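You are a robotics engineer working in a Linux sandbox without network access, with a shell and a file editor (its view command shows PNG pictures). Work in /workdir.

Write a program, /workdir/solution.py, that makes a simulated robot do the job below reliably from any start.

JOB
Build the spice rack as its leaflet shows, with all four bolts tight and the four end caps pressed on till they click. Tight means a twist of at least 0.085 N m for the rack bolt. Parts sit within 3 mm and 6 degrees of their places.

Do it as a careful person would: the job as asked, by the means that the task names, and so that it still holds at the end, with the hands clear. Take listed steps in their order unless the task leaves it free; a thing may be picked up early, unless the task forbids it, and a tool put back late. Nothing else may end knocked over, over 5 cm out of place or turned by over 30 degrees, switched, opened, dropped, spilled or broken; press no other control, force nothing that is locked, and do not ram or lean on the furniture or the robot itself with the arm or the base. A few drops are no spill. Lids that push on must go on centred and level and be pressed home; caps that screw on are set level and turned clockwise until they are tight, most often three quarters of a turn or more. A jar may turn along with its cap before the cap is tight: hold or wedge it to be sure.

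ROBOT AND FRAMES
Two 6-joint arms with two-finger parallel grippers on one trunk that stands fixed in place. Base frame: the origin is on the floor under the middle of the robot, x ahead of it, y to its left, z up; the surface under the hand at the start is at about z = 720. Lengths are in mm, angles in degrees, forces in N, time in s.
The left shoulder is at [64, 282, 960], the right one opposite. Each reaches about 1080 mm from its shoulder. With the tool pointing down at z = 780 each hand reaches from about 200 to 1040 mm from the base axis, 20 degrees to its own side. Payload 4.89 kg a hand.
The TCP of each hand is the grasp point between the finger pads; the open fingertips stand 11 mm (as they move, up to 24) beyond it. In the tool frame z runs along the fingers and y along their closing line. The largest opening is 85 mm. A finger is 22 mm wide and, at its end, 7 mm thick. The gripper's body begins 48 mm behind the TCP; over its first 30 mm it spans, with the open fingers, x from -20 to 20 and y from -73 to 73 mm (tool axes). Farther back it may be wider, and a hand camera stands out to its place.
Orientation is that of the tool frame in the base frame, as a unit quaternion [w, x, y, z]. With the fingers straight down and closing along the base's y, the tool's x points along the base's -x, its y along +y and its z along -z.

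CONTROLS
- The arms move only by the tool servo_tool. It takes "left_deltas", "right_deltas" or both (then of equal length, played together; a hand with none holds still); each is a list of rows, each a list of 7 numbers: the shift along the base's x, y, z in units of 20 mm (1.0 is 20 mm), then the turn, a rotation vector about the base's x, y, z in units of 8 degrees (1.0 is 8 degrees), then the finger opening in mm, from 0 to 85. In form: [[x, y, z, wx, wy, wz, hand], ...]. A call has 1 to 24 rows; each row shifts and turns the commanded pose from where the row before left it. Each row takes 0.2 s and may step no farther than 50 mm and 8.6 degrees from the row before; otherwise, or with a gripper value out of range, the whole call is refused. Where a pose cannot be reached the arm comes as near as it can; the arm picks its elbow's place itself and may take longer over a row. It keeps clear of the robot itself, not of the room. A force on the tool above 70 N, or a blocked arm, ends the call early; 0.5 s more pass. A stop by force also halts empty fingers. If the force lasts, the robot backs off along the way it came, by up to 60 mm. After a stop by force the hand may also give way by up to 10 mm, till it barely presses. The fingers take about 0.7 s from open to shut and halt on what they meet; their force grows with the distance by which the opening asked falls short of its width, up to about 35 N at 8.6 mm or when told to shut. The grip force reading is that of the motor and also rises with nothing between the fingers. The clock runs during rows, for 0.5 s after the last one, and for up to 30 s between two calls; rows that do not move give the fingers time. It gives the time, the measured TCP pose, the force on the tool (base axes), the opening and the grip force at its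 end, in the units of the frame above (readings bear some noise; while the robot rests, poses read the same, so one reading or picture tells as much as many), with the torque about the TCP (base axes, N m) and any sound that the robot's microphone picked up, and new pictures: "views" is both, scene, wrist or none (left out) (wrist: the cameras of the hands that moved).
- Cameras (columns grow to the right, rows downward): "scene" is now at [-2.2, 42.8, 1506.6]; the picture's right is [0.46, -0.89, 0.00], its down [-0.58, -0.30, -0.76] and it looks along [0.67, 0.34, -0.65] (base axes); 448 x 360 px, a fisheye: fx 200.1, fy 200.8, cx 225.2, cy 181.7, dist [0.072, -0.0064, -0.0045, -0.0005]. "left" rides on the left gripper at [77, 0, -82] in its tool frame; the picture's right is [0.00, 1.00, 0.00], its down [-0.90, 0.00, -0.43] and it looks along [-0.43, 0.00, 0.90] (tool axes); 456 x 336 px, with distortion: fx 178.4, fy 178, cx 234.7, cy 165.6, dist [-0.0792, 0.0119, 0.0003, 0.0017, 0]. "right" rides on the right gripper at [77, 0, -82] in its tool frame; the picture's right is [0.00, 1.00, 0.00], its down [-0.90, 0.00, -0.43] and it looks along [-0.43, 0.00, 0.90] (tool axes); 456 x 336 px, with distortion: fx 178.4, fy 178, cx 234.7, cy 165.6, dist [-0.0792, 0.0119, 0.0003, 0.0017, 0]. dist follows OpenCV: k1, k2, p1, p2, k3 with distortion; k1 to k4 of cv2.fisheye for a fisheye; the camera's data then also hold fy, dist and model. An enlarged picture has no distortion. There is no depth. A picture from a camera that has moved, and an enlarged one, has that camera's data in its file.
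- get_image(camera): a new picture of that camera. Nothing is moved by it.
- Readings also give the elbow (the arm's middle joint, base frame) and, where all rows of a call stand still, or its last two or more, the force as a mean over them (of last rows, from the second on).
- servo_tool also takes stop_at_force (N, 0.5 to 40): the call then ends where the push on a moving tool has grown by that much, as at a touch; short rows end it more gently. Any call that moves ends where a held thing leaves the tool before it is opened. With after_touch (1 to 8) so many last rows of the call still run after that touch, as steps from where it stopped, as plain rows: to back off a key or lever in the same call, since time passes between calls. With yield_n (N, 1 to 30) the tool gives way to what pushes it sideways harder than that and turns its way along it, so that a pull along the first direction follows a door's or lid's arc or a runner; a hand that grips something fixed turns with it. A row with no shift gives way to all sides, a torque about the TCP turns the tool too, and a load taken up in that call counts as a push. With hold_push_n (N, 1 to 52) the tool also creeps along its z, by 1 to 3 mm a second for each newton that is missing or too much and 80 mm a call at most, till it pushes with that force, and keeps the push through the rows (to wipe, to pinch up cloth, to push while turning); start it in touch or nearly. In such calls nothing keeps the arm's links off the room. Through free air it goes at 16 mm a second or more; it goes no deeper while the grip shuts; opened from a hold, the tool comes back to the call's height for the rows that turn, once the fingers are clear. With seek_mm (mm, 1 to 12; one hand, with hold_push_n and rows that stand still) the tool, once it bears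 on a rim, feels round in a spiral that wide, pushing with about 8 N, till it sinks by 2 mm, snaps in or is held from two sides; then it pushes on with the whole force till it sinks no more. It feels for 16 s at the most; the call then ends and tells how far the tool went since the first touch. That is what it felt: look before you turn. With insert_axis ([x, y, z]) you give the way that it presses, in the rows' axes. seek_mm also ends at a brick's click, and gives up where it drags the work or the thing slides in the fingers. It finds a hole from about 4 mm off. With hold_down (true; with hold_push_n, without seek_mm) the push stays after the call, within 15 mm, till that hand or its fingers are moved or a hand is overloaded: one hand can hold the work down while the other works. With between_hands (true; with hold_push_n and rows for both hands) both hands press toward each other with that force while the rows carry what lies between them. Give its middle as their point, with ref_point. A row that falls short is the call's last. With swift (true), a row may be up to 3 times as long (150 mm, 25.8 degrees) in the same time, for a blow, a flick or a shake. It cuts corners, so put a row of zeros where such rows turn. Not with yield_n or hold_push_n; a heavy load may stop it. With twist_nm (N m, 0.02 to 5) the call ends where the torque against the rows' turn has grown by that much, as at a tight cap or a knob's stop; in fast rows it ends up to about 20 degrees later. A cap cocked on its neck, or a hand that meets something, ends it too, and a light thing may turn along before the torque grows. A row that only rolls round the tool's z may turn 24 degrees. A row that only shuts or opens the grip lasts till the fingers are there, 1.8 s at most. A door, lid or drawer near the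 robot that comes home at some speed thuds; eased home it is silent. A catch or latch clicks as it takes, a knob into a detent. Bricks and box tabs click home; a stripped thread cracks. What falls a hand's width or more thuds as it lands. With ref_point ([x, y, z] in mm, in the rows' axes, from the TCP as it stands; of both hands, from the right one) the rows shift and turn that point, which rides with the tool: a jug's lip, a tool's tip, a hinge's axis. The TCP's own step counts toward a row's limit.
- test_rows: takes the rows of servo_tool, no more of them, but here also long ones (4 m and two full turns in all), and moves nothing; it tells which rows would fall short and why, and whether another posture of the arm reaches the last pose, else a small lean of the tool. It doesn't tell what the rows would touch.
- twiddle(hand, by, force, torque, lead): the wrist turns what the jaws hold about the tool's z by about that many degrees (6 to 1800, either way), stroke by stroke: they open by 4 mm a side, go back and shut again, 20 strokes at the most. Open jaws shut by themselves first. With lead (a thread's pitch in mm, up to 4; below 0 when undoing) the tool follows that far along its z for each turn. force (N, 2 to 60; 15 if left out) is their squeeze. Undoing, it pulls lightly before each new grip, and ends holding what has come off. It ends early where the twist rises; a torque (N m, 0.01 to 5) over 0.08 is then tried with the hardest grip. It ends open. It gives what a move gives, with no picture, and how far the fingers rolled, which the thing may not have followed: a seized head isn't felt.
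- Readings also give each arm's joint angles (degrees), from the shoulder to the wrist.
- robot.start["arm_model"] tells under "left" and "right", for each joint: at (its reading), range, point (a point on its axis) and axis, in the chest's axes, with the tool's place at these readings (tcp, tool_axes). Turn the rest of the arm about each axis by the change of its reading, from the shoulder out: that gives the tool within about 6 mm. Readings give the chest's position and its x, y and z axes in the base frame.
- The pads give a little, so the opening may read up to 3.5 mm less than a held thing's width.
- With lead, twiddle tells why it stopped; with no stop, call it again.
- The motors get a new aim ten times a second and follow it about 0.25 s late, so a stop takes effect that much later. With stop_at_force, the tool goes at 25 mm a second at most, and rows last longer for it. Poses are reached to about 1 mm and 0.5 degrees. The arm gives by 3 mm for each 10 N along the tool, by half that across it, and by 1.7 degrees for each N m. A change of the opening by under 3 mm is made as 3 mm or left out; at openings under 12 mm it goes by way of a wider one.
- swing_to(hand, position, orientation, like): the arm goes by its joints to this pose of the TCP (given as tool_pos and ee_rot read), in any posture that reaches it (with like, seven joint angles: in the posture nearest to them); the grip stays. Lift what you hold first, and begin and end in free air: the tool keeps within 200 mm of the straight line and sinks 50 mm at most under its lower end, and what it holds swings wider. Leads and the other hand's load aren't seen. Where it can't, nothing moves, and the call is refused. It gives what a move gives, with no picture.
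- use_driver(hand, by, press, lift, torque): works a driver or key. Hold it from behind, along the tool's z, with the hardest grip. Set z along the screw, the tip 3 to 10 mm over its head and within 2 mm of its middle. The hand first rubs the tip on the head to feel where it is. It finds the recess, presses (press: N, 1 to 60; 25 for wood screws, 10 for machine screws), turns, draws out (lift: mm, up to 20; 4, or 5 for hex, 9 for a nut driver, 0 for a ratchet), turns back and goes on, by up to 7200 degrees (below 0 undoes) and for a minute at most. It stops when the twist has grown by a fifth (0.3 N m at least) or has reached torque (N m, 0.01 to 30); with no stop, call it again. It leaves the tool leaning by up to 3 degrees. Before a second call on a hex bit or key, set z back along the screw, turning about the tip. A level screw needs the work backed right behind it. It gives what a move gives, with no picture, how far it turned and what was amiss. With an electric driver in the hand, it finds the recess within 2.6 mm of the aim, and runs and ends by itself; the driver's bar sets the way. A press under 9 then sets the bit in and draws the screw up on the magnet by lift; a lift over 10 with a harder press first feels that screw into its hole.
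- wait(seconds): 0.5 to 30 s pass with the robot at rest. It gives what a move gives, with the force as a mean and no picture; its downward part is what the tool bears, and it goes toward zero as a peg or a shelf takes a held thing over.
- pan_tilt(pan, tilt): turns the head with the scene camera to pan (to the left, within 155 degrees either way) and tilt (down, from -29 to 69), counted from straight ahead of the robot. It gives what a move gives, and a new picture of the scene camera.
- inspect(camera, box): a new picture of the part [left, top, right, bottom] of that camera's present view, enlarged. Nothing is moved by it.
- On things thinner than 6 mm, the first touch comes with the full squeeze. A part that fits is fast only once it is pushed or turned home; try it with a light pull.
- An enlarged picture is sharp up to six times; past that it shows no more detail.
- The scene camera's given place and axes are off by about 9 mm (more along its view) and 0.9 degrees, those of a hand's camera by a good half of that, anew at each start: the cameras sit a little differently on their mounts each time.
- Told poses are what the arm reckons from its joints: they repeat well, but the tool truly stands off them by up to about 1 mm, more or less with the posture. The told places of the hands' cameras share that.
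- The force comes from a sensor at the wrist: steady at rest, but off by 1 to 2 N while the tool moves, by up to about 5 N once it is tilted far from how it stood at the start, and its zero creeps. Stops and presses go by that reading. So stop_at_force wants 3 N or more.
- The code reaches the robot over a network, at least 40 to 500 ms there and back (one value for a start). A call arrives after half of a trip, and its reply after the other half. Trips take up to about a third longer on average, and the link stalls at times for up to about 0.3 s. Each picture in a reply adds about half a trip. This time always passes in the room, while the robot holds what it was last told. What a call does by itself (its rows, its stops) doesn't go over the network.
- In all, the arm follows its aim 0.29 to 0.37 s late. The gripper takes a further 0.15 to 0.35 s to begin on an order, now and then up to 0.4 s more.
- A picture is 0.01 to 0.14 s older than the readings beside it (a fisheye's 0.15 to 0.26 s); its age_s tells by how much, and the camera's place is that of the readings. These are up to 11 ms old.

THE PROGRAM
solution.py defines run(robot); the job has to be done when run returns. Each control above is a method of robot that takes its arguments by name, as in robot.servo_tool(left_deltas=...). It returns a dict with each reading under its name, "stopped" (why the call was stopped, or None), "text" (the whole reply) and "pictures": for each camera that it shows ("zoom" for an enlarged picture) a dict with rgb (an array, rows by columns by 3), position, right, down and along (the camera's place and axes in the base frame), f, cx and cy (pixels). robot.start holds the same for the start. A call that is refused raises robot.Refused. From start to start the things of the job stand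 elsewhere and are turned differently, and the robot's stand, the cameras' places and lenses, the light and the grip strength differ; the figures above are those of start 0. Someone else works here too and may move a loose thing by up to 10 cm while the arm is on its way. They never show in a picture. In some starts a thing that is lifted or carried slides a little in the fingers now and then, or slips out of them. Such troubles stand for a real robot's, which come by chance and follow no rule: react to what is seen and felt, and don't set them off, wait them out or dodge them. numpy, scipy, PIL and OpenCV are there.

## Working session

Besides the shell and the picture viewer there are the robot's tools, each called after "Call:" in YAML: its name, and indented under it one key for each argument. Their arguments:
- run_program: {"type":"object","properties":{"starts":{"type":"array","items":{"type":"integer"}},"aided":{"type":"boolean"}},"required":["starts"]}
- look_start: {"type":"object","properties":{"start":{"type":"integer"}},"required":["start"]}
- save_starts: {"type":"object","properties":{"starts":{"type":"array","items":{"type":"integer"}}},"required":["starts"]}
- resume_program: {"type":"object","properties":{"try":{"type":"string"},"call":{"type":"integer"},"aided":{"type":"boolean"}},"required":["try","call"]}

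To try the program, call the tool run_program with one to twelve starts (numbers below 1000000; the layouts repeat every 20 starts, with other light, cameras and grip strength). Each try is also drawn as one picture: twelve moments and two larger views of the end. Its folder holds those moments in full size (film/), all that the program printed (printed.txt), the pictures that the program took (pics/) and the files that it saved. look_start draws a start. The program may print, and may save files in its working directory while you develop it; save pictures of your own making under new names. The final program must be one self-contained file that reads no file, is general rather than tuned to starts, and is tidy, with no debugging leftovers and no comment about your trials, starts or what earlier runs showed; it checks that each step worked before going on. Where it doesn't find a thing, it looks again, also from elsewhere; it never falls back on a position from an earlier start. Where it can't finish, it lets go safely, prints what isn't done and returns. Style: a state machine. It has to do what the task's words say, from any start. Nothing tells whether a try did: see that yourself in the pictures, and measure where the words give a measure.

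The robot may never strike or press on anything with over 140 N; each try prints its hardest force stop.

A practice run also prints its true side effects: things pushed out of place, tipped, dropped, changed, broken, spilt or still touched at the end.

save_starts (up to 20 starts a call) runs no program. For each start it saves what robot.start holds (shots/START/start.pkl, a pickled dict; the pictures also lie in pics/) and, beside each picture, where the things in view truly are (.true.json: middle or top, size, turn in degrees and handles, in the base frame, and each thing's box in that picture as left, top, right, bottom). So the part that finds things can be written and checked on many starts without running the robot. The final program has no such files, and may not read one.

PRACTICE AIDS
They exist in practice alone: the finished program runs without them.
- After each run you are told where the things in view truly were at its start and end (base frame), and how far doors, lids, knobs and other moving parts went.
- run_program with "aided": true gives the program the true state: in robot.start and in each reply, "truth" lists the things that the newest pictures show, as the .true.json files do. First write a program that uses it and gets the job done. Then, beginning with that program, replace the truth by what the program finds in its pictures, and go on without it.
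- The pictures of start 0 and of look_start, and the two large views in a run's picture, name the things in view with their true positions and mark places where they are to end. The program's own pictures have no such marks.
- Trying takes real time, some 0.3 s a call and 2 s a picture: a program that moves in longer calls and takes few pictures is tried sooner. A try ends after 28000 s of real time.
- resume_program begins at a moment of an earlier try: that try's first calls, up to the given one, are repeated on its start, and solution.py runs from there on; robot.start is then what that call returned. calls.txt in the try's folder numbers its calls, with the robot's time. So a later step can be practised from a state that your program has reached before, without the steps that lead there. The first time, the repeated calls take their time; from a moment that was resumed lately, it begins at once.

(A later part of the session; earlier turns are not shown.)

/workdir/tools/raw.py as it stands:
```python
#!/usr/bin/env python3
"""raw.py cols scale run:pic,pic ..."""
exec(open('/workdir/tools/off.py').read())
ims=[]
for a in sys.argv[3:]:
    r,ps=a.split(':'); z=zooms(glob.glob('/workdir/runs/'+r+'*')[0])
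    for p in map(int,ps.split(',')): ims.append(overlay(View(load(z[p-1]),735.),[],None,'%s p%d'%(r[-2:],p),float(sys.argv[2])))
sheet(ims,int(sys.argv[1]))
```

```bash
cd /workdir && grep -n -A30 "DROP upper" runs/033_start1/log.txt | cut -c1-190; echo; grep -n -A22 "DROP upper" runs/033_start5/log.txt | cut -c1-190;  echo; grep -n -A22 "DROP upper" runs/033_start13/log.txt | cut -c1-190
```

```text
65: 397 #198 DROP upper shelf row 1 of 10 [518.98 -19.71 158.21]
66- 399 #199 TROUBLE in carry dropped on purpose
67- 399 #199     at [520.2 -19.8 227.7] h-90.00 from [519.84 -19.56  17.  ] to [659.62 -19.89 133.  ]
68- 402 #201 JOB fit upper shelf [  0.   0. 133.] attempt 3
69- 402 #201   find_missing
70- 414 #209     locate p61 4 views at [520. -20.  30.] -> [521. -21.  17.] cpu 28
71- 431 #217     locate p65 4 views at [521. -21.  17.] -> [521. -19.  18.] cpu 34
72- 431 #217     identify 4 views [520.3 -19.8  16.3] [ -0.  -0. -90.] rest 1 1.71/0.92 T-d [-0.4 -0.2  0.4] yaw -90.0 tilt 0
73- 431 #217   examine p65 True [520.3 -19.8  16.3] [ -0.  -0. -90.] rest 1 T-d [-0.4 -0.2  0.4] yaw -90.0 tilt 0 cpu 36
74- 431 #217 JOB fit upper shelf [  0.   0. 133.] attempt 4
75- 446 #221   rack True [659.93 -19.84   0.  ] h0.05 n4 miss 0.04 tilt 0
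76- 446 #221   plan right o85 c0 y90 t0 s319 y90 t0 s187 cpu 36
77- 465 #230   hold p68 [0. 0. 0.] share 0.70 raw [ 0.31 -0.   -0.  ] T-d [ 0.8 -0.3  0.5] yaw -90.0 tilt 0
78- 473 #235     settled [0.57 0.04] 0.11
79- 477 #236     feel True gap 23.5 o 78.8 F [-0.6, 0.2, 1.5] T [-0.16, -0.13, -0.01]
80- 480 #238     settled [-0.23 -0.16] 0.11
81- 490 #240     feel True gap 3.2 o 78.8 F [0.3, -0.2, 1.3] T [0.21, 0.08, 0.03]
82- 497 #244   measure upper shelf p69 [ 1.1  -0.56  0.  ] h0.03 share 0.89 T-d [-0.5 -0.3  2.7] yaw -90.0 tilt 1
83- 505 #247   touch 2.90
84- 506 #248 TROUBLE in check_seat the upper shelf stands 3 mm over its seat
85- 510 #250 JOB fit upper shelf [  0.   0. 133.] attempt 6
86- 510 #250   find_missing
87- 521 #258     locate p73 4 views at [660. -20.  30.] -> [662. -20. 142.] cpu 40
88- 535 #266     locate p77 4 views at [662. -20. 142.] -> [665. -16. 132.] cpu 44
89- 535 #266     identify 4 views [660.4 -19.3 135.2] [  0.   1. -90.] rest 1 1.55/0.97 T-d [-0.4  0.3  0.5] yaw -90.0 tilt 1
90- 535 #266   examine p77 True [660.4 -19.3 135.2] [  0.   1. -90.] rest 1 T-d [-0.4  0.3  0.5] yaw -90.0 tilt 1 cpu 46
91- 535 #266 JOB fit upper shelf [  0.   0. 133.] attempt 7
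92- 543 #268   measure upper shelf p78 [ 0.99 -0.52  0.  ] h0.13 share 0.87 T-d [-0.4 -0.1  2.7] yaw -90.0 tilt 1
93- 551 #271   touch 3.00
94- 553 #272 TROUBLE in check_seat the upper shelf stands 3 mm over its seat
95- 556 #274 JOB fit upper shelf [  0.   0. 133.] attempt 9

51: 330 #166 DROP upper shelf row 1 of 10 [620.42  30.77 158.21]
52- 332 #167 TROUBLE in carry dropped on purpose
53- 332 #167     at [619.9  30.2 227.1] h-89.68 from [619.96  30.19  17.  ] to [760.28  29.64 133.  ]
54- 335 #169 JOB fit upper shelf [  0.   0. 133.] attempt 3
55- 335 #169   find_missing
56- 346 #177     locate p50 4 views at [620.  30.  30.] -> [623.  30.  14.] cpu 13
57- 363 #185     locate p54 4 views at [623.  30.  14.] -> [623.  30.  15.] cpu 18
58- 363 #185     identify 4 views [622.   30.1  16.2] [  0.   0. -89.] rest 1 1.72/0.93 T-d [-0.  -0.1  0.5] yaw -89.0 tilt 0
59- 363 #185   examine p54 True [622.   30.1  16.2] [  0.   0. -89.] rest 1 T-d [-0.  -0.1  0.5] yaw -89.0 tilt 0 cpu 20
60- 363 #185 JOB fit upper shelf [  0.   0. 133.] attempt 4
61- 376 #189   rack True [760.35  29.65  -0.  ] h0.06 n4 miss 0.06 tilt 0
62- 376 #189   plan right o85 c0 y91 t0 s208 y90 t0 s77 cpu 20
63- 394 #197   hold p57 [0. 0. 0.] share 0.38 raw [-0.6 -0.  -0. ] T-d [-0.2 -0.2  1. ] yaw -90.0 tilt 0
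64- 401 #202     settled [ 0.25 -0.  ] 0.02
65- 406 #203     feel True gap 22.5 o 78.8 F [-0.2, 0.2, -1.6] T [0.08, -0.04, 0.02]
66- 412 #207     settled [ 0.05 -0.3 ] -0.06
67- 421 #209     feel True gap -0.4 o 78.8 F [-0.6, -1.4, 1.2] T [0.26, -0.18, -0.04]
68- 428 #213   measure upper shelf p58 [ 1.01 -0.11  0.  ] h-0.09 share 1.00 T-d [-0.5  0.3 -0.3] yaw -90.0 tilt 0
69- 428 #213 JOB fit bolt [ 18.  135.  144.6] attempt 1
70- 442 #218   rack True [760.03  30.39  -0.  ] h-0.11 n4 miss 0.15 tilt 6
71- 446 #220   measure bolt p61 [0.   0.28 0.  ] h-0.00 share 1.00 T-d [0.5 0.3 0.5] yaw -90.0 tilt 0
72- 446 #220   plan left o18 c0 y-45 t6 s23 y-0 t6 s169 cpu 21
73- 464 #229 DROP bolt row 1 of 21 [ 592.44 -326.05  171.57]

51: 320 #173 DROP upper shelf row 0 of 10 [670.2   81.03 123.31]
52- 322 #174 TROUBLE in carry dropped on purpose
53- 322 #174     at [670.   80.3 193.2] h-89.92 from [669.93  80.49  17.  ] to [809.94  80.23 133.  ]
54- 325 #176 JOB fit upper shelf [  0.   0. 133.] attempt 3
55- 325 #176   find_missing
56- 335 #184     locate p50 4 views at [670.  80.  30.] -> [670.  79.  14.] cpu 12
57- 351 #192     locate p54 4 views at [670.  79.  14.] -> [670.  78.  16.] cpu 17
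58- 351 #192     identify 4 views [670.2  79.6  16.6] [  0.  -0. -90.] rest 1 1.74/0.93 T-d [-0.2  0.4  0.1] yaw -90.0 tilt 0
59- 351 #192   examine p54 True [670.2  79.6  16.6] [  0.  -0. -90.] rest 1 T-d [-0.2  0.4  0.1] yaw -90.0 tilt 0 cpu 19
60- 351 #192 JOB fit upper shelf [  0.   0. 133.] attempt 4
61- 363 #196   rack True [809.89  80.27   0.  ] h-0.07 n4 miss 0.06 tilt 12
62- 363 #196   plan left o85 c0 y90 t0 s230 y90 t0 s87 cpu 19
63- 382 #206   hold p57 [0. 0. 0.] share 0.73 raw [ 0.74 -0.    0.  ] T-d [-0.3  0.3  0.1] yaw -90.0 tilt 0
64- 388 #211     settled [-0.59 -0.45] 0.07
65- 397 #213     feel True gap -0.5 o 78.8 F [0.4, 0.4, -1.7] T [-0.09, 0.04, 0.03]
66- 403 #217   measure upper shelf p58 [0.   0.21 0.  ] h0.09 share 1.00 T-d [ 0.3 -0.3 -0.3] yaw -90.0 tilt 0
67- 403 #217 JOB fit bolt [ 18.  135.  144.6] attempt 1
68- 408 #221   rack True [809.63  80.35   0.  ] h0.01 n4 miss 0.16 tilt 8
69- 411 #223   measure bolt p61 [0.16 0.21 0.  ] h-0.00 share 1.00 T-d [-0.  -0.4  0.5] yaw -90.0 tilt 0
70- 411 #223   plan left o18 c0 y-15 t6 s28 y0 t6 s138 cpu 20
71- 424 #230     ['heard: thud']
72- 424 #230 DROP bolt row 2 of 21 [ 641.51 -274.74  206.01]
73- 426 #231 TROUBLE in carry dropped on purpose
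```

```bash
cd /workdir && for f in runs/0[12-3]*/log.txt; do awk -v F=$(basename $(dirname $f)) '/JOB fit upper shelf/{on=1} /JOB fit bolt|JOB fit slat|END/{on=0} on&&/feel True/{for(i=1;i<=NF;i++) if($i=="gap") g=g" "$(i+1)} on&&/touch/&&!t{t=$NF} END{if(g) print F,g,(t?"touch "t:"")}' $f; done | awk '{printf "%s | ", $0} END{print ""}' | fold -w 220; grep -n -B1 -A8 "JOB fit side frame" runs/033_start10/log.txt | cut -c1-170
```

```text
022_start1  -1.6  | 022_start2  -0.4  | 022_start3  -0.9  | 024_start10  -0.1  | 024_start11  5.6  | 024_start12  0.0  | 024_start4  24.1 3.7  | 024_start5  -0.0  | 024_start6  -0.0  | 024_start7  24.2 3.4  | 024_start8 
 -0.2  | 024_start9  -0.2  | 026_start13  -0.1  | 026_start9  -0.7  | 027_start17  -0.9  | 028_start24  -0.2  | 028_start32  -0.1  | 030_start40  1.0  | 030_start42  -0.0  | 030_start43  -0.1  | 030_start46  0.5  | 030_s
tart49  0.0  | 030_start58  -0.0  | 031_start22  -0.0  | 031_start25  37.7 0.0  | 031_start28  0.4  | 031_start39  0.1  | 033_start1  23.5 3.2 touch 2.90 | 033_start10  37.0 22.7 3.2 touch 2.90 | 033_start13  -0.5  | 033
_start5  22.5 -0.4  | 
28- 176 #91   measure slat p25 [-0.33  0.08  0.  ] h-0.08 share 1.00 T-d [0.  0.2 0. ] yaw -90.0 tilt 0
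29: 176 #91 JOB fit side frame [   0. -135.  130.] attempt 1
30- 183 #95   rack True [660.04  30.3    0.  ] h0.07 n6 miss 0.48 tilt 0
31- 187 #97   measure side frame p28 [-0.28 -0.15  0.  ] h0.00 share 1.00 T-d [-0.2  0.   0. ] yaw -90.0 tilt 0
32- 187 #97   plan left o36 c0 y-0 t0 s239 y0 t0 s114 cpu 5
33- 204 #106   hold p29 [0.26 0.   0.  ] share 0.54 raw [0.26 0.   0.  ] T-d [0.1 0.6 0.6] yaw -90.0 tilt 0
34- 211 #111     settled [0.09 0.2 ] 0.27
35- 216 #112     feel True gap 0.0 o 18.8 F [-0.5, -1.2, -2.4] T [0.16, -0.06, -0.01]
36- 221 #116   measure side frame p30 [-0.09  0.    0.  ] h0.14 share 1.00 T-d [-0.1 -0.3  0. ] yaw -90.0 tilt 0
37: 221 #116 JOB fit side frame [  0. 135. 130.] attempt 1
38- 226 #120   rack True [660.44  30.15   0.  ] h0.21 n6 miss 0.48 tilt 0
39- 229 #122   measure side frame p33 [-0.05  0.1   0.  ] h0.12 share 1.00 T-d [-0.4 -0.2  0. ] yaw -90.0 tilt 0
40- 229 #122   plan left o36 c0 y0 t0 s227 y0 t0 s258 cpu 5
41- 243 #130   hold p34 [-0.09 -0.    0.  ] share 0.71 raw [-0.09 -0.    0.  ] T-d [ 0.   0.2 -0.3] yaw -90.0 tilt 0
42- 250 #135     settled [-0.56 -0.75] -0.33
43- 254 #136     feel True gap 0.1 o 18.8 F [0.0, 0.0, -2.3] T [0.0, 0.03, 0.0]
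44- 259 #140   measure side frame p35 [0.21 0.09 0.  ] h-0.37 share 1.00 T-d [-0.1 -0.2  0. ] yaw -90.0 tilt 0
45- 259 #140 JOB fit upper shelf [  0.   0. 133.] attempt 1
```

```bash
cd /workdir && python3 tools/raw.py 3 1.1 033_start10:46,55,56,57,58,63,64,65,66
```

```text
(no output)
```

View /tmp/m.png

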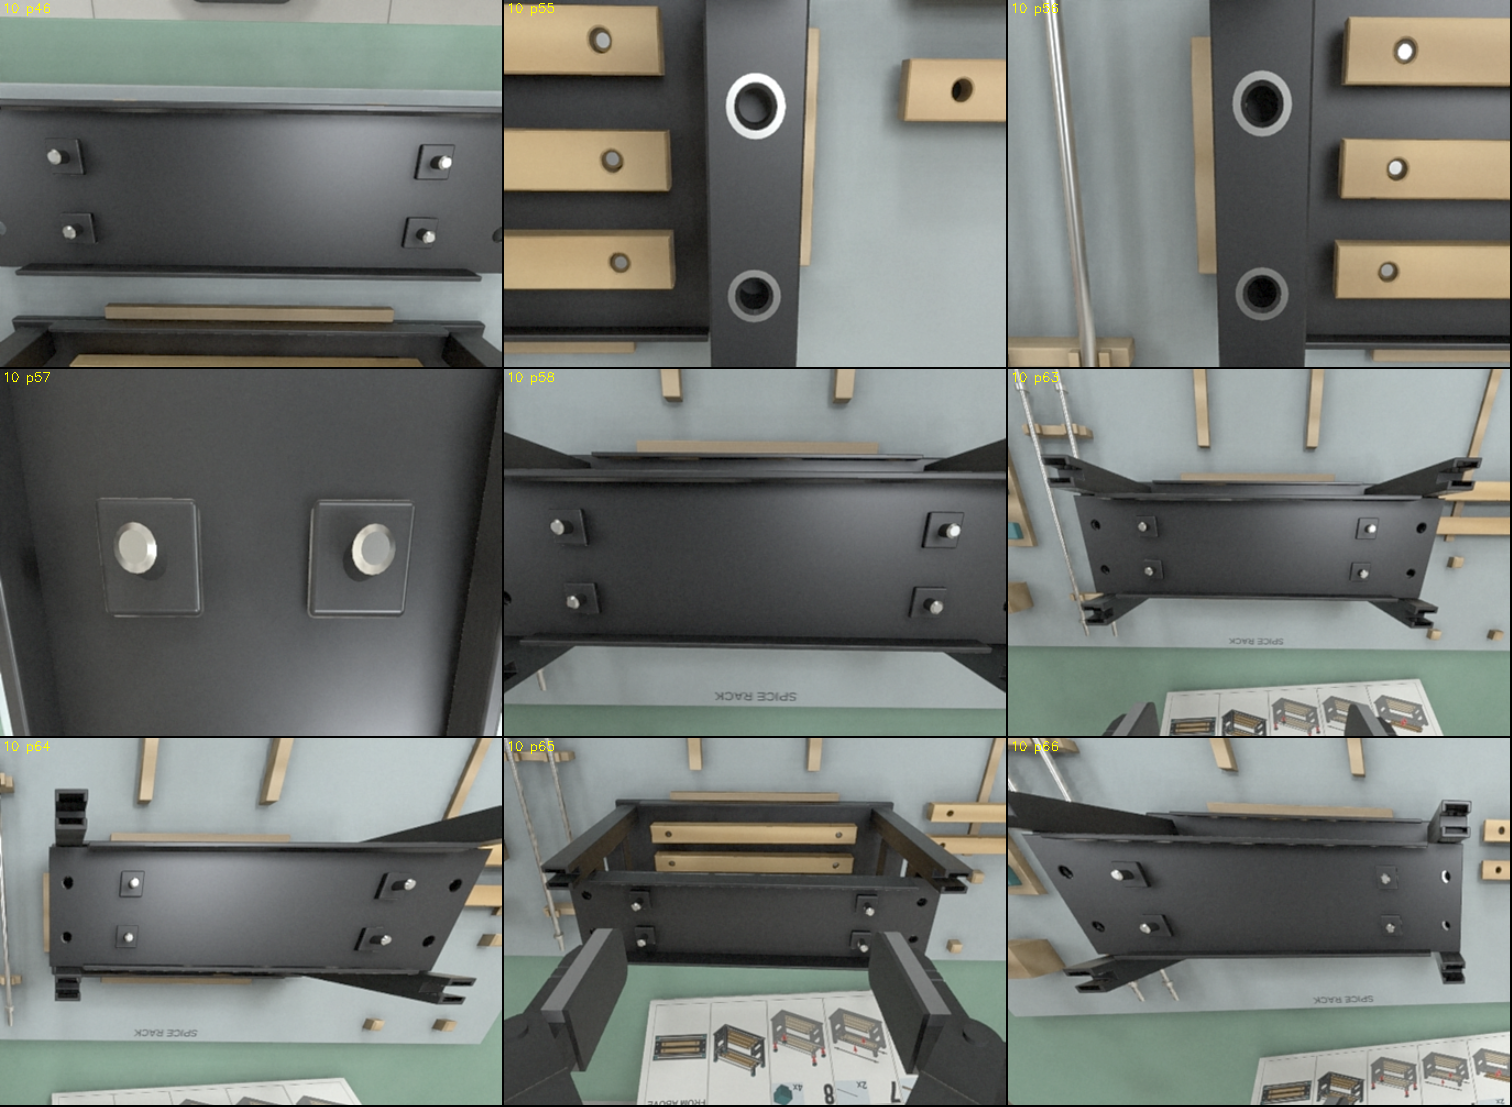

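```bash
cd /workdir && sed -n '73,400p' runs/033_start5/log.txt | grep -v "settled\|rack True\|hold p\|pattern" | cut -c1-165 | head -150
```

```text
 464 #229 DROP bolt row 1 of 21 [ 592.44 -326.05  171.57]
 466 #230 TROUBLE in carry dropped on purpose
 466 #230     at [ 587.  -318.1  241. ] h135.03 from [ 599.45 -335.29   22.  ] to [778.29 165.35 144.6 ]
 467 #231 JOB fit bolt [ 18.  135.  144.6] attempt 3
 467 #231   find_missing
 479 #235   measure bolt p62 [0.38 0.21 0.  ] h-0.00 share 1.00 T-d [0.2 0.4 0.5] yaw -90.0 tilt 0
 482 #237   measure bolt p63 [0.64 0.28 0.  ] h-0.00 share 1.00 T-d [-0.1  0.3  0.5] yaw -90.0 tilt 0
 494 #245     locate p67 4 views at [ 599. -335.   15.] -> [ 595. -331.   33.] [ 595. -351.    5.] cpu 21
 509 #253     locate p71 4 views at [ 595. -331.   33.] -> [ 596. -330.   30.] cpu 21
 509 #253     identify 4 views [ 596.5 -330.4   32.2] [ 0.  0. -2.] rest 0 1.77/0.98 T-d [-0.5  0.4  0.3] yaw -71.0 tilt 0
 509 #253   examine p71 True [ 596.5 -330.4   32.2] [ 0.  0. -2.] rest 0 T-d [-0.5  0.4  0.3] yaw -71.0 tilt 0 cpu 24
 509 #253 JOB fit bolt [ 18.  135.  144.6] attempt 4
 527 #259   plan left o18 c0 y-47 t6 s28 y0 t6 s169 cpu 24
 552 #271     feel True gap -0.4 o 8.9 F [1.2, -0.2, 1.7] T [0.04, 0.12, 0.01]
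 558 #275   measure bolt p75 [-0.19 -0.31  0.  ] h-0.00 share 1.00 T-d [ 0.3 -0.  -0.1] yaw -32.0 tilt 0
 558 #275 JOB fit bolt [-18.  135.  144.6] attempt 1
 576 #282   measure bolt p78 [0.15 0.32 0.  ] h-0.00 share 1.00 T-d [0.  0.  0.5] yaw -90.0 tilt 0
 576 #282   plan right o18 c0 y-0 t6 s375 y15 t6 s32 cpu 25
 588 #288 DROP bolt row 1 of 20 [ 634.71 -335.42  171.16]
 591 #289 TROUBLE in carry dropped on purpose
 591 #289     at [ 633.8 -335.   240.9] h-179.88 from [ 634.98 -335.04   22.  ] to [742.46 165.34 144.6 ]
 592 #290 JOB fit bolt [-18.  135.  144.6] attempt 3
 592 #290   find_missing
 595 #292   measure bolt p79 [-0.14  0.26  0.  ] h-0.00 share 1.00 T-d [0.  0.  0.5] yaw -90.0 tilt 0
 598 #294   measure bolt p80 [0.59 0.5  0.  ] h-0.00 share 1.00 T-d [-35.    0.1   0.5] yaw -90.0 tilt 0
 610 #302     locate p84 4 views at [ 635. -335.   15.] -> [ 643. -335.   21.] [ 635. -347.   33.] cpu 25
 625 #310     locate p88 4 views at [ 643. -335.   21.] -> [ 641. -335.   22.] cpu 25
 625 #310     identify 4 views [ 646.1 -334.6   23.2] [57.  4. 89.] rest 1 1.49/0.97 T-d [-0.  -0.2  0.5] yaw -90.0 tilt 57
 625 #310   examine p88 True [ 646.1 -334.6   23.2] [57.  4. 89.] rest 1 T-d [-0.  -0.2  0.5] yaw -90.0 tilt 57 cpu 28
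 625 #310 JOB fit bolt [-18.  135.  144.6] attempt 4
 625 #310   plan right o20 c0 y-1 t32 s185 y-0 t25 s462 rest 0 [ 634.98 -335.04   28.5 ] h-0.00 cpu 29
 650 #319     feel True gap -1.6 o 8.5 F [0.6, -0.1, 0.4] T [0.02, 0.04, 0.05]
 653 #321 JOB fit bolt [-18.  135.  144.6] attempt 5
 665 #327   measure bolt p91 [ 0.27 -0.    0.  ] h-0.00 share 1.00 T-d [0.7 0.  0.5] yaw -89.0 tilt 0
 665 #327   plan right o18 c0 y-0 t6 s374 y15 t6 s32 cpu 30
 694 #342     feel True gap -0.3 o 8.9 F [0.8, -0.6, 0.5] T [0.06, 0.04, 0.04]
 699 #346   measure bolt p93 [-0.46 -0.21  0.  ] h-0.00 share 1.00 T-d [ 0.2 -0.1 -0.1] yaw -74.0 tilt 0
 699 #346 JOB fit bolt [  18.  -135.   144.6] attempt 1
 708 #352   measure bolt p96 [ 0.   -0.08  0.  ] h-0.00 share 1.00 T-d [0.  0.1 0.5] yaw -90.0 tilt 0
 708 #352   plan right o18 c0 y-0 t0 s312 y0 t0 s120 cpu 30
 720 #358     STOP stopped in row 5 (right hand): the held thing left the tool; the commanded pose is now the measured one
 720 #358 TROUBLE in pick the part left the fingers
 720 #358     at [ 669.7 -334.9   65.3] h-179.66 from [ 669.96 -335.12   22.  ] to [ 778.11 -104.54  144.6 ]
 723 #360 JOB fit bolt [  18.  -135.   144.6] attempt 3
 723 #360   find_missing
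 727 #362   measure bolt p97 [-0.21 -0.21  0.  ] h-0.00 share 1.00 T-d [-34.8  -0.7   0.5] yaw -89.0 tilt 0
 739 #370     locate p101 4 views at [ 670. -335.   15.] -> [ 670. -335.   21.] [ 670. -351.    5.] cpu 30
 753 #378     locate p105 4 views at [ 670. -335.   21.] -> [ 670. -336.   22.] cpu 30
 753 #378     identify 4 views [ 669.9 -335.8   21.6] [0. 0. 1.] rest 0 1.61/0.98 T-d [ 0.1 -0.2  0.9] yaw -89.0 tilt 0
 753 #378   examine p105 True [ 669.9 -335.8   21.6] [0. 0. 1.] rest 0 T-d [ 0.1 -0.2  0.9] yaw -89.0 tilt 0 cpu 33
 753 #378 JOB fit bolt [  18.  -135.   144.6] attempt 4
 763 #382   plan right o18 c0 y1 t0 s312 y0 t0 s120 cpu 33
 782 #390     feel True gap -0.4 o 8.5 F [0.2, -0.5, 0.4] T [0.07, -0.02, 0.01]
 787 #394   measure bolt p109 [-0.18 -0.32  0.  ] h-0.00 share 1.00 T-d [-0.4 -0.  -0.1] yaw -89.0 tilt 0
 787 #394 JOB fit guard rod [ 50.   0. 156.] attempt 1
 796 #400   measure guard rod p112 [ 0.49 -0.09  0.  ] h-0.02 share 0.97 T-d [0.1 0.7 0. ] yaw 0.0 tilt 9
 796 #400   plan right o15 c0 y-0 t0 s244 y90 t0 s43 cpu 34
 812 #406     ['heard: thud']
 812 #406 DROP guard rod row 3 of 18 [ 710.11 -210.28  229.22]
 814 #407 TROUBLE in carry dropped on purpose
 814 #407     at [ 726.2 -175.5  228.6] h-165.07 from [ 739.94 -210.67   19.  ] to [810.22  30.62 156.  ]
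 815 #408 JOB fit guard rod [ 50.   0. 156.] attempt 3
 815 #408   find_missing
 819 #410   measure guard rod p113 [ 0.7  -0.19  0.  ] h-0.07 share 0.96 T-d [-0.2  0.8  0. ] yaw 0.0 tilt 9
 832 #418     locate p117 4 views at [ 740. -211.   30.] -> cpu 42
 853 #426     locate p121 4 views at [ 756. -168.   30.] -> cpu 49
 875 #435     locate p125 4 views at [ 729. -296.   30.] -> cpu 57
 896 #443     locate p129 4 views at [ 859. -166.   30.] -> [954. -70. 100.] cpu 65
 915 #451     locate p133 4 views at [954. -70. 100.] -> [978. -47.  62.] cpu 72
 915 #451     identify 4 views [990.8 -50.9  60.4] [-39.   1.  86.] rest 1 1.38/0.83 T-d [-250.8 -119.1  -41.4] yaw 0.0 tilt 9
 915 #451   examine p133 True [990.8 -50.9  60.4] [ 0.  1. 86.] rest 1 T-d [-250.8 -119.1  -41.4] yaw 0.0 tilt 9 cpu 79
 915 #451 JOB fit guard rod [ 50.   0. 156.] attempt 4
 941 #457   measure guard rod p136 [-0.21  0.31  0.  ] h0.02 share 0.97 T-d [0.  0.4 0. ] yaw 0.0 tilt 9
 941 #457   plan right o15 c0 y-0 t15 s253 y90 t0 s43 cpu 79
 969 #469     feel True gap 0.2 o 5.9 F [0.5, -0.3, 0.8] T [0.05, 0.03, 0.02]
 977 #473   measure guard rod p138 [0.09 0.48 0.  ] h0.16 share 0.96 T-d [0.3 0.3 0. ] yaw 90.0 tilt 9
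 977 #473 JOB fit guard rod [-50.   0. 156.] attempt 1
 977 #473   no plan
 977 #473   drag
 977 #473 TROUBLE in drag no guard rod can be taken
 979 #474 JOB fit guard rod [-50.   0. 156.] attempt 11
 979 #474   find_missing
 988 #482     locate p142 4 views at [991. -51.  30.] -> cpu 88
1007 #490     locate p146 4 views at [859. -36.  30.] -> [979. -58.  60.] cpu 96
1026 #498     locate p150 4 views at [979. -58.  60.] -> [970. -36.  63.] cpu 104
1026 #498     identify 4 views [975.6 -47.3  73.1] [35. 10. 79.] rest 1 1.31/0.77 T-d [-165.6   78.3   82.9] yaw 90.0 tilt 9
1026 #498   examine p150 True [975.6 -47.3  73.1] [ 0. 10. 79.] rest 1 T-d [-165.6   78.3   82.9] yaw 90.0 tilt 9 cpu 111
1026 #498 JOB fit guard rod [-50.   0. 156.] attempt 12
1026 #498   no plan
1026 #498   drag
1026 #498 TROUBLE in drag no guard rod can be taken
1048 #499 JOB fit guard rod [-50.   0. 156.] attempt 22
1048 #499   find_missing
1057 #507     locate p154 4 views at [976. -47.  30.] -> [984. -44.  54.] cpu 119
1075 #515     locate p158 4 views at [984. -44.  54.] -> [983. -56.  54.] cpu 127
1075 #515     identify 4 views [991.9 -61.2  50.5] [16.  2. 91.] rest 1 1.45/0.84 T-d [-181.9   92.2  105.5] yaw 90.0 tilt 9
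1075 #515   examine p158 True [991.9 -61.2  50.5] [ 0.  2. 91.] rest 1 T-d [-181.9   92.2  105.5] yaw 90.0 tilt 9 cpu 134
1075 #515 JOB fit guard rod [-50.   0. 156.] attempt 23
1075 #515   no plan
1075 #515   drag
1075 #515 TROUBLE in drag no guard rod can be taken
1097 #516 JOB fit guard rod [-50.   0. 156.] attempt 33
1097 #516   find_missing
1107 #524     locate p162 4 views at [992. -61.  30.] -> cpu 142
1126 #532     locate p166 4 views at [859. -36.  30.] -> [979. -80.  53.] cpu 150
1145 #540     locate p170 4 views at [979. -80.  53.] -> [986. -90.  49.] cpu 158
1145 #540     identify 4 views [991.1 -72.6  47.4] [ 27.   1. -91.] rest 1 1.42/0.83 T-d [-181.1  103.6  108.6] yaw 90.0 tilt 9
1145 #540   examine p170 True [991.1 -72.6  47.4] [  0.   1. -91.] rest 1 T-d [-181.1  103.6  108.6] yaw 90.0 tilt 9 cpu 164
1145 #540 JOB fit guard rod [-50.   0. 156.] attempt 34
1145 #540   no plan
1145 #540   drag
1145 #540 TROUBLE in drag no guard rod can be taken
1162 #541 JOB fit guard rod [-50.   0. 156.] attempt 44
1162 #541   finish
1162 #541 GAVE UP guard rod
1162 #541 JOB fit end cap [ 50.  135.  180.9] attempt 1
1179 #548   measure end cap p173 [0.74 0.   0.  ] h-0.66 share 1.00 T-d [-0.2  0.6  0.3] yaw -90.0 tilt 0
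1179 #548   plan left o29 c0 y-1 t0 s44 y-0 t0 s104 cpu 165
1195 #556     ['heard: thud']
1195 #556 DROP end cap row 3 of 19 [ 603.74 -271.68  239.66]
1197 #557     ['heard: thud']
1197 #557 TROUBLE in carry dropped on purpose
1197 #557     at [ 636.4 -205.1  240.7] h179.20 from [ 605.19 -272.57   22.  ] to [810.06 165.21 180.9 ]
1199 #558 JOB fit end cap [ 50.  135.  180.9] attempt 3
1199 #558   find_missing
1210 #562   measure end cap p174 [0.52 0.31 0.  ] h0.23 share 1.00 T-d [0.  0.3 0.3] yaw -90.0 tilt 0
1213 #564   measure end cap p175 [0.69 0.45 0.  ] h0.23 share 1.00 T-d [-0.1  0.1  0.3] yaw -90.0 tilt 0
1226 #572     locate p179 4 views at [ 605. -273.   15.] -> cpu 165
1238 #580     locate p183 4 views at [ 636. -205.   15.] -> cpu 165
1249 #588     locate p187 4 views at [ 599. -166.   15.] -> cpu 165
1262 #596     locate p191 4 views at [ 729. -166.   15.] -> cpu 166
1271 #602     locate p194 3 views at [ 729. -296.   15.] -> cpu 166
1284 #610     locate p198 4 views at [ 599. -426.   15.] -> cpu 166
1296 #618     locate p202 4 views at [599. -36.  15.] -> cpu 166
1308 #626     locate p206 4 views at [729. -36.  15.] -> cpu 166
1308 #626 TROUBLE in find_missing the end cap is not found
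1312 #628 JOB fit end cap [ 50.  135.  180.9] attempt 5
1330 #636   measure end cap p209 [-0.23 -0.38  0.  ] h-0.00 share 1.00 T-d [0.3 0.6 0.3] yaw -90.0 tilt 0
1330 #636   plan left o29 c0 y0 t3 s22 y-0 t3 s117 cpu 166
1355 #649     feel True gap -0.3 o 18.9 F [1.0, 0.7, 1.8] T [-0.12, 0.18, 0.0]
1360 #653   measure end cap p211 [-0.43 -0.38  0.  ] h-0.27 share 1.00 T-d [0.3 1.1 0.4] yaw -90.0 tilt 0
1360 #653 JOB fit end cap [-50.  135.  180.9] attempt 1
1378 #660   measure end cap p214 [ 0.   -0.14  0.  ] h-0.23 share 1.00 T-d [-0.1  0.3  0.3] yaw -90.0 tilt 0
1378 #660   plan right o29 c0 y-0 t3 s283 y0 t3 s33 cpu 167
1391 #666     ['heard: thud']
1391 #666 DROP end cap row 4 of 17 [ 701.9  -231.9   238.52]
1393 #667 TROUBLE in carry dropped on purpose
1393 #667     at [ 702.9 -153.3  237.9] h179.90 from [ 701.15 -272.26   22.  ] to [709.87 165.49 180.9 ]
1394 #668 JOB fit end cap [-50.  135.  180.9] attempt 3
1394 #668   find_missing
```

```bash
cd /workdir && sed -n '72,400p' runs/033_start13/log.txt | grep -v "settled\|rack True\|hold p\|pattern\|JOB" | cut -c1-165 | head -190
```

```text
 424 #230 DROP bolt row 2 of 21 [ 641.51 -274.74  206.01]
 426 #231 TROUBLE in carry dropped on purpose
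 426 #231     at [ 652.1 -236.7  240.8] h165.74 from [ 650.05 -284.56   22.  ] to [827.61 215.35 144.6 ]
 428 #232   find_missing
 438 #236   measure bolt p62 [ 0.89 -0.26  0.  ] h-0.00 share 1.00 T-d [-0.8  0.   0.5] yaw -90.0 tilt 0
 441 #238   measure bolt p63 [0.59 0.05 0.  ] h-0.00 share 1.00 T-d [-0.5 -0.3  0.5] yaw -90.0 tilt 0
 452 #246     locate p67 4 views at [ 650. -285.   15.] -> [ 642. -273.   33.] cpu 20
 465 #254     locate p71 4 views at [ 642. -273.   33.] -> [ 643. -274.   30.] cpu 20
 465 #254     identify 4 views [ 643.8 -274.2   19.6] [180.   0.  -4.] rest 2 1.29/0.73 T-d [-0.8  0.2 -4.1] yaw -158.0 tilt 0
 465 #254   examine p71 False [ 642. -273.   33.] cpu 23
 480 #262     locate p75 4 views at [ 653. -237.   15.] -> [ 641. -273.   33.] [ 737. -221.   25.] cpu 23
 489 #268     locate p78 3 views at [ 737. -221.   25.] -> cpu 24
 489 #268   examine p78 False [ 737. -221.   25.] cpu 24
 501 #276     locate p82 4 views at [ 650. -375.   15.] -> cpu 24
 512 #284     locate p86 4 views at [ 650. -115.   15.] -> cpu 24
 521 #290     locate p89 3 views at [ 780. -245.   15.] -> [ 760. -241.   29.] [ 716. -241.   29.] cpu 24
 533 #298     locate p93 4 views at [ 760. -241.   29.] -> cpu 24
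 533 #298   examine p93 False [ 760. -241.   29.] cpu 24
 546 #306     locate p97 4 views at [ 716. -241.   29.] -> cpu 24
 546 #306   examine p97 False [ 716. -241.   29.] cpu 24
 558 #314     locate p101 4 views at [ 780. -375.   15.] -> [ 772. -291.   13.] cpu 24
 571 #322     locate p105 4 views at [ 772. -291.   13.] -> cpu 25
 571 #322   examine p105 False [ 772. -291.   13.] cpu 25
 581 #330     locate p109 4 views at [ 780. -115.   15.] -> cpu 25
 592 #339     locate p113 4 views at [650.  15.  15.] -> [622.  19.   5.] cpu 25
 605 #347     locate p117 4 views at [622.  19.   5.] -> [624.  20.   3.] cpu 25
 605 #347     identify 4 views [623.7  14.    3.2] [77.  0.  2.] rest 1 0.71/0.41 T-d [  61.6 -307.3   12.7] yaw -90.0 tilt 0
 605 #347   examine p117 False [622.  19.   5.] cpu 28
 605 #347 TROUBLE in find_missing the bolt is not found
 630 #357   measure bolt p120 [-0.7   0.61  0.  ] h-0.00 share 1.00 T-d [-0.1 -0.6  0.5] yaw -90.0 tilt 0
 630 #357   plan left o18 c0 y-45 t9 s22 y-0 t9 s151 cpu 28
 655 #370     feel True gap -0.2 o 8.8 F [0.5, 0.2, 1.4] T [-0.06, 0.01, 0.0]
 660 #374   measure bolt p122 [-0.11  0.1   0.  ] h-0.00 share 1.00 T-d [ 0.4  0.5 -0.1] yaw -28.0 tilt 0
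 668 #380   measure bolt p125 [-0.7  0.5  0. ] h-0.00 share 1.00 T-d [ 0.2 -0.8  0.5] yaw -90.0 tilt 0
 668 #380   plan left o18 c0 y-45 t15 s23 y0 t15 s212 cpu 29
 680 #385     ['heard: thud']
 680 #385 DROP bolt row 4 of 20 [ 716.08 -236.22  241.3 ]
 683 #386 TROUBLE in carry dropped on purpose
 683 #386     at [ 728.5 -160.6  241.2] h145.55 from [ 719.77 -284.2    22.  ] to [790.85 215.67 144.6 ]
 684 #387   find_missing
 695 #391   measure bolt p126 [0.71 0.05 0.  ] h-0.00 share 1.00 T-d [-0.6 -0.3  0.5] yaw -90.0 tilt 0
 706 #399     locate p130 4 views at [ 720. -284.   15.] -> [ 752. -244.    5.] [ 644. -272.   21.] [ 744. -256.   17.] cpu 29
 719 #407     locate p134 4 views at [ 752. -244.    5.] -> [ 748. -248.    7.] [ 761. -240.    3.] cpu 29
 719 #407     identify 4 views [ 744.2 -248.6    5.9] [ 77.   0. -86.] rest 1 1.44/0.95 T-d [-0.5  0.  -0. ] yaw -98.0 tilt 77
 719 #407   examine p134 True [ 744.2 -248.6    6.6] [ 77.   0. -86.] rest 1 T-d [-0.5  0.  -0.7] yaw -98.0 tilt 77 cpu 32
 719 #407   plan right o21 c44 y-90 t0 s216 y-4 t0 s161 rest 1 [ 809.89 -285.95    6.63] h0.02 cpu 36
 749 #417     feel True gap -0.1 o 17.6 F [0.1, 0.3, 1.7] T [-0.05, 0.05, 0.0]
 752 #419   find_missing
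 755 #421   measure bolt p135 [-0.09  0.05  0.  ] h-0.00 share 1.00 T-d [-0.5 -0.4  0.5] yaw -90.0 tilt 0
 766 #429     locate p139 4 views at [ 810. -280.    5.] -> [ 810. -282.    2.] cpu 36
 766 #429     identify 4 views [ 809.  -286.1    4.9] [77.  0. -2.] rest 1 1.06/0.83 T-d [-0.4 -0.2  1. ] yaw -15.0 tilt 77
 766 #429   examine p139 True [ 809.  -286.1    6.6] [77.  0. -2.] rest 1 T-d [-0.4 -0.2 -0.7] yaw -15.0 tilt 77 cpu 39
 766 #429   plan right o20 c0 y-92 t52 s181 y0 t25 s365 rest 0 [ 719.77 -284.2    28.5 ] h0.02 cpu 39
 795 #439     feel True gap -0.7 o 8.8 F [0.6, -0.1, 0.8] T [-0.03, 0.09, 0.02]
 813 #448   measure bolt p142 [-0.43  0.5   0.  ] h0.00 share 1.00 T-d [ 0.7 -0.3  0.5] yaw 30.0 tilt 0
 813 #448   plan left o18 c0 y-45 t15 s24 y0 t15 s212 cpu 40
 838 #461     feel True gap 0.1 o 8.8 F [-0.3, -0.1, 0.9] T [-0.03, -0.04, 0.01]
 843 #465   measure bolt p144 [0.45 0.34 0.  ] h-0.00 share 1.00 T-d [-0.2  0.  -0.1] yaw 88.0 tilt 0
 860 #472   measure bolt p147 [-0.05  0.05  0.  ] h0.00 share 1.00 T-d [-0.5 -0.4  0.5] yaw -90.0 tilt 0
 860 #472   plan right o18 c0 y0 t0 s218 y-0 t0 s56 cpu 40
 870 #477     ['heard: thud']
 870 #477 DROP bolt row 3 of 14 [ 755.46 -284.59  239.52]
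 872 #478 TROUBLE in carry dropped on purpose
 872 #478     at [ 775.9 -218.9  238.5] h-179.89 from [ 755.46 -284.59   22.  ] to [827.23 -54.82 144.6 ]
 874 #479   find_missing
 884 #487     locate p151 4 views at [ 755. -285.   15.] -> [ 807. -357.  -11.] [ 799. -345.    5.] [ 775. -285.    5.] cpu 40
 898 #495     locate p155 4 views at [ 807. -357.  -11.] -> [ 807. -357.  -10.] cpu 40
 898 #495     identify 4 views [ 805.4 -361.6   -9.1] [ 77.   0. -22.] rest 1 1.38/0.91 T-d [-0.5 -0.1  0. ] yaw 17.0 tilt 77
 898 #495   examine p155 True [ 805.4 -361.6   -8.4] [ 77.   0. -22.] rest 1 T-d [-0.5 -0.1 -0.7] yaw 17.0 tilt 77 cpu 43
 898 #495   plan right o20 c0 y-112 t52 s244 y0 t25 s330 rest 0 [ 755.46 -284.59   28.5 ] h0.02 cpu 44
 937 #510     feel True gap -0.8 o 9.2 F [0.6, 0.4, 0.6] T [-0.11, 0.08, -0.01]
 950 #518   measure bolt p158 [0.57 0.4  0.  ] h-0.00 share 1.00 T-d [-1.   0.2  0.5] yaw 155.0 tilt 0
 950 #518   plan right o18 c0 y0 t0 s218 y-0 t0 s56 cpu 44
 974 #532     feel True gap 0.2 o 8.5 F [1.4, 0.1, 1.3] T [-0.03, 0.13, 0.0]
 978 #536   measure bolt p160 [ 0.6 -0.4  0. ] h-0.00 share 1.00 T-d [ 0.   0.2 -0.1] yaw 149.0 tilt 0
 996 #543   measure guard rod p163 [ 0.03 -0.26  0.  ] h-0.09 share 0.99 T-d [ 0.1 -0.   0. ] yaw 0.0 tilt 9
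 996 #543   plan left o15 c0 y-0 t5 s31 y-90 t0 s46 cpu 44
1014 #552 DROP guard rod row 2 of 18 [ 755.68 -154.36  196.82]
1016 #553 TROUBLE in carry dropped on purpose
1016 #553     at [ 762.2 -130.9  231.5] h172.54 from [ 789.88 -159.98   19.  ] to [858.94  80.18 156.  ]
1017 #554   find_missing
1028 #558   measure guard rod p164 [ 0.52 -0.62  0.  ] h-0.17 share 0.97 T-d [-0.4  0.3  0. ] yaw 0.0 tilt 9
1039 #566     locate p168 4 views at [ 790. -160.   30.] -> cpu 53
1057 #574     locate p172 4 views at [ 780. -115.   30.] -> cpu 61
1076 #582     locate p176 4 views at [ 780. -245.   30.] -> cpu 69
1096 #590     locate p180 4 views at [ 910. -115.   30.] -> [1023.    2.  102.] cpu 77
1120 #598     locate p183 3 views at [1023.    2.  102.] -> [1030.   10.   99.] cpu 84
1120 #598     identify 3 views [1035.6    6.5   96.2] [11.  7. 90.] rest 1 1.50/0.81 T-d [-245.6 -126.5  -77.2] yaw 0.0 tilt 9
1120 #598   examine p183 True [1035.6    6.5   96.2] [ 0.  7. 90.] rest 1 T-d [-245.6 -126.5  -77.2] yaw 0.0 tilt 9 cpu 87
1150 #605   measure guard rod p186 [-0.11 -0.22  0.  ] h0.08 share 0.96 T-d [-0.2  0.6  0. ] yaw 0.0 tilt 9
1150 #605   plan right o15 c0 y-0 t15 s190 y90 t15 s38 cpu 87
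1182 #621     feel True gap 0.2 o 5.9 F [0.4, 0.0, 1.2] T [-0.15, 0.11, 0.03]
1189 #625   measure guard rod p188 [-0.06 -0.16  0.  ] h0.01 share 0.96 T-d [-0.3  0.   0. ] yaw 90.0 tilt 21
1189 #625   no plan
1189 #625   drag
1194 #626 TROUBLE in drag no guard rod can be taken
1195 #627   find_missing
1206 #635     locate p192 4 views at [1036.    6.   30.] -> [1041.  101.   64.] cpu 95
1224 #643     locate p196 4 views at [1041.  101.   64.] -> [1053.  100.   52.] cpu 103
1224 #643     identify 4 views [1063.1  109.4   47. ] [-38.   3.  98.] rest 1 1.44/0.83 T-d [-204.1  -29.4  109. ] yaw 90.0 tilt 21
1224 #643   examine p196 True [1063.1  109.4   47. ] [ 0.  3. 98.] rest 1 T-d [-204.1  -29.4  109. ] yaw 90.0 tilt 21 cpu 110
1224 #643   no plan
1224 #643   drag
1224 #643 TROUBLE in drag no guard rod can be taken
1240 #644   find_missing
1249 #652     locate p200 4 views at [1063.  109.   30.] -> [1065.  123.   29.] cpu 117
1266 #660     locate p204 4 views at [1065.  123.   29.] -> [1065.  102.   36.] cpu 125
1266 #660     identify 4 views [1074.5   96.    39. ] [-38.   6.  90.] rest 1 1.39/0.79 T-d [-215.5  -16.   117. ] yaw 90.0 tilt 21
1266 #660   examine p204 True [1074.5   96.    39. ] [ 0.  6. 90.] rest 1 T-d [-215.5  -16.   117. ] yaw 90.0 tilt 21 cpu 131
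1266 #660   no plan
1266 #660   drag
1266 #660 TROUBLE in drag the left arm does not reach [1074.   96.   66.]
1281 #661   no plan
1281 #661   drag
1281 #661 TROUBLE in drag the left arm does not reach [1074.   96.   66.]
1282 #662   no plan
1282 #662   drag
1282 #662 TROUBLE in drag the left arm does not reach [1074.   96.   66.]
1282 #663   no plan
1282 #663   drag
1282 #663 TROUBLE in drag the left arm does not reach [1074.   96.   66.]
1283 #664   no plan
1283 #664   drag
1283 #664 TROUBLE in drag the left arm does not reach [1074.   96.   66.]
1284 #665   no plan
1284 #665   drag
1284 #665 TROUBLE in drag the left arm does not reach [1074.   96.   66.]
1285 #666   no plan
1285 #666   drag
1285 #666 TROUBLE in drag the left arm does not reach [1074.   96.   66.]
1286 #667   no plan
1286 #667   drag
1286 #667 TROUBLE in drag the left arm does not reach [1074.   96.   66.]
1287 #668   no plan
1287 #668   drag
1287 #668 TROUBLE in drag the left arm does not reach [1074.   96.   66.]
1288 #669   finish
1288 #669 GAVE UP guard rod
1296 #675   measure end cap p207 [0.79 0.26 0.  ] h-0.53 share 1.00 T-d [-0.7 -0.5  0.3] yaw -90.0 tilt 0
1296 #675   plan left o29 c0 y-1 t0 s50 y-0 t0 s72 cpu 131
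1308 #681     ['heard: thud']
1308 #681 DROP end cap row 3 of 19 [ 656.14 -221.6   238.52]
1310 #682 TROUBLE in carry dropped on purpose
1310 #682     at [ 687.7 -154.4  238. ] h179.66 from [ 655.66 -221.5    22.  ] to [859.35 215.21 180.9 ]
1311 #683   find_missing
1323 #687   measure end cap p208 [0.91 0.08 0.  ] h-0.00 share 1.00 T-d [-0.8 -0.3  0.3] yaw -90.0 tilt 0
1326 #689   measure end cap p209 [ 0.88 -0.05  0.  ] h0.16 share 1.00 T-d [-0.7 -0.2  0.3] yaw -90.0 tilt 0
1337 #697     locate p213 4 views at [ 656. -222.   15.] -> [ 656. -258.   13.] cpu 131
1350 #705     locate p217 4 views at [ 656. -258.   13.] -> [ 656. -255.   15.] cpu 132
1350 #705     identify 4 views [ 653.8 -248.1    9.4] [ 90.   0. 180.] rest 2 1.33/0.83 T-d [-0.7  0.4 -0.4] yaw -95.0 tilt 90
1350 #705   examine p217 True [ 653.8 -248.1    9.2] [ 90.   0. 180.] rest 2 T-d [-0.7  0.4 -0.2] yaw -95.0 tilt 90 cpu 134
1350 #705   plan right o23 c20 y90 t60 s199 y-1 t30 s419 rest 0 [ 655.66 -221.5    24.5 ] h-0.51 cpu 134
1384 #718     feel True gap 0.5 o 19.3 F [1.2, 0.6, 0.9] T [-0.12, 0.17, -0.02]
1402 #727   measure end cap p220 [ 0.09 -0.06  0.  ] h-1.12 share 1.00 T-d [-0.8 -0.4  0.3] yaw 179.0 tilt 0
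1402 #727   plan left o29 c0 y-2 t0 s50 y-0 t0 s71 cpu 134
1429 #743     feel True gap -0.5 o 18.7 F [0.2, 0.5, 2.1] T [-0.07, 0.04, 0.03]
1434 #747   measure end cap p222 [-0.86  0.33  0.  ] h0.23 share 1.00 T-d [0.2 0.6 0.4] yaw 180.0 tilt 0
1441 #753   measure end cap p225 [-0.71 -0.19  0.  ] h0.50 share 1.00 T-d [-0.1 -0.1  0.3] yaw -90.0 tilt 0
1441 #753   plan left o29 c0 y1 t3 s26 y-0 t3 s178 cpu 134
1453 #759     ['heard: thud']
1453 #759 DROP end cap row 2 of 17 [ 693.82 -213.09  203.33]
1455 #760 TROUBLE in carry dropped on purpose
1455 #760     at [ 697.6 -170.6  237.8] h-179.65 from [ 703.07 -221.85   22.  ] to [759.78 215.82 180.9 ]
1456 #761   find_missing
1467 #765   measure end cap p226 [0.   0.11 0.  ] h-0.00 share 1.00 T-d [-0.7 -0.3  0.3] yaw -90.0 tilt 0
1470 #767   measure end cap p227 [ 0.76 -0.    0.  ] h0.23 share 1.00 T-d [-0.6 -0.3  0.3] yaw -90.0 tilt 0
1480 #775     locate p231 4 views at [ 703. -222.   15.] -> [ 695. -214.   25.] cpu 135
1490 #781     locate p234 3 views at [ 695. -214.   25.] -> [ 695. -213.   26.] cpu 135
1490 #781     identify 3 views [ 694.7 -213.3   29.8] [0. 0. 1.] rest 1 2.04/0.99 T-d [-0.7  0.3 -0.5] yaw -90.0 tilt 0
1490 #781   examine p234 True [ 694.7 -213.3   29.4] [0. 0. 1.] rest 1 T-d [-0.7  0.3 -0.1] yaw -90.0 tilt 0 cpu 136
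1504 #786   plan left o29 c0 y1 t0 s28 y-0 t0 s165 cpu 137
1530 #801     feel True gap -0.0 o 18.7 F [0.6, 0.4, 2.6] T [-0.08, 0.09, 0.03]
1535 #805   measure end cap p238 [-0.05  0.09  0.  ] h0.00 share 1.00 T-d [-0.3  0.2  0.4] yaw -90.0 tilt 0
1551 #812   measure end cap p241 [ 0.28 -0.06  0.  ] h-0.00 share 1.00 T-d [-1.  -0.3  0.3] yaw -90.0 tilt 0
1551 #812   plan right o29 c0 y0 t3 s220 y-0 t3 s33 cpu 137
1564 #818     ['heard: thud']
1564 #818 DROP end cap row 2 of 11 [ 752.16 -221.85  203.73]
1566 #819 TROUBLE in carry dropped on purpose
1566 #819     at [ 772.7 -188.3  237.4] h-179.78 from [ 752.03 -221.74   22.  ] to [858.63 -55.04 180.9 ]
1567 #820   find_missing
1569 #822   measure end cap p242 [-0.11 -0.14  0.  ] h-0.00 share 1.00 T-d [-0.5 -0.1  0.3] yaw -90.0 tilt 0
1578 #828     locate p245 3 views at [ 752. -222.   15.] -> [ 772. -222.   17.] cpu 137
1587 #834     locate p248 3 views at [ 772. -222.   17.] -> [ 771. -224.   20.] cpu 137
1587 #834     identify 3 views [ 781.6 -222.    20.5] [ 90.  -0. 102.] rest 2 1.65/0.98 T-d [-0.5 -0.1 -0.5] yaw -78.0 tilt 90
1587 #834   examine p248 True [ 781.6 -222.    19.7] [ 90.  -0. 102.] rest 2 T-d [-0.5 -0.1  0.4] yaw -78.0 tilt 90 cpu 139
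1587 #834   plan right o29 c0 y12 t0 s184 y-90 t0 s277 rest 2 [ 659.85 -169.27    9.25] h-134.98 cpu 141
1615 #847     feel True gap 12.2 o 18.7 F [0.7, -1.1, 1.2] T [-0.08, 0.07, -0.01]
1618 #849   find_missing
1633 #857     locate p252 4 views at [ 660. -160.    9.] -> [ 652. -174.   10.] cpu 141
1633 #857     identify 4 views [ 654.8 -179.2    0. ] [180.   0.  65.] rest 3 1.37/0.90 T-d [-0.8  0.2 -0.3] yaw 154.0 tilt 180
```

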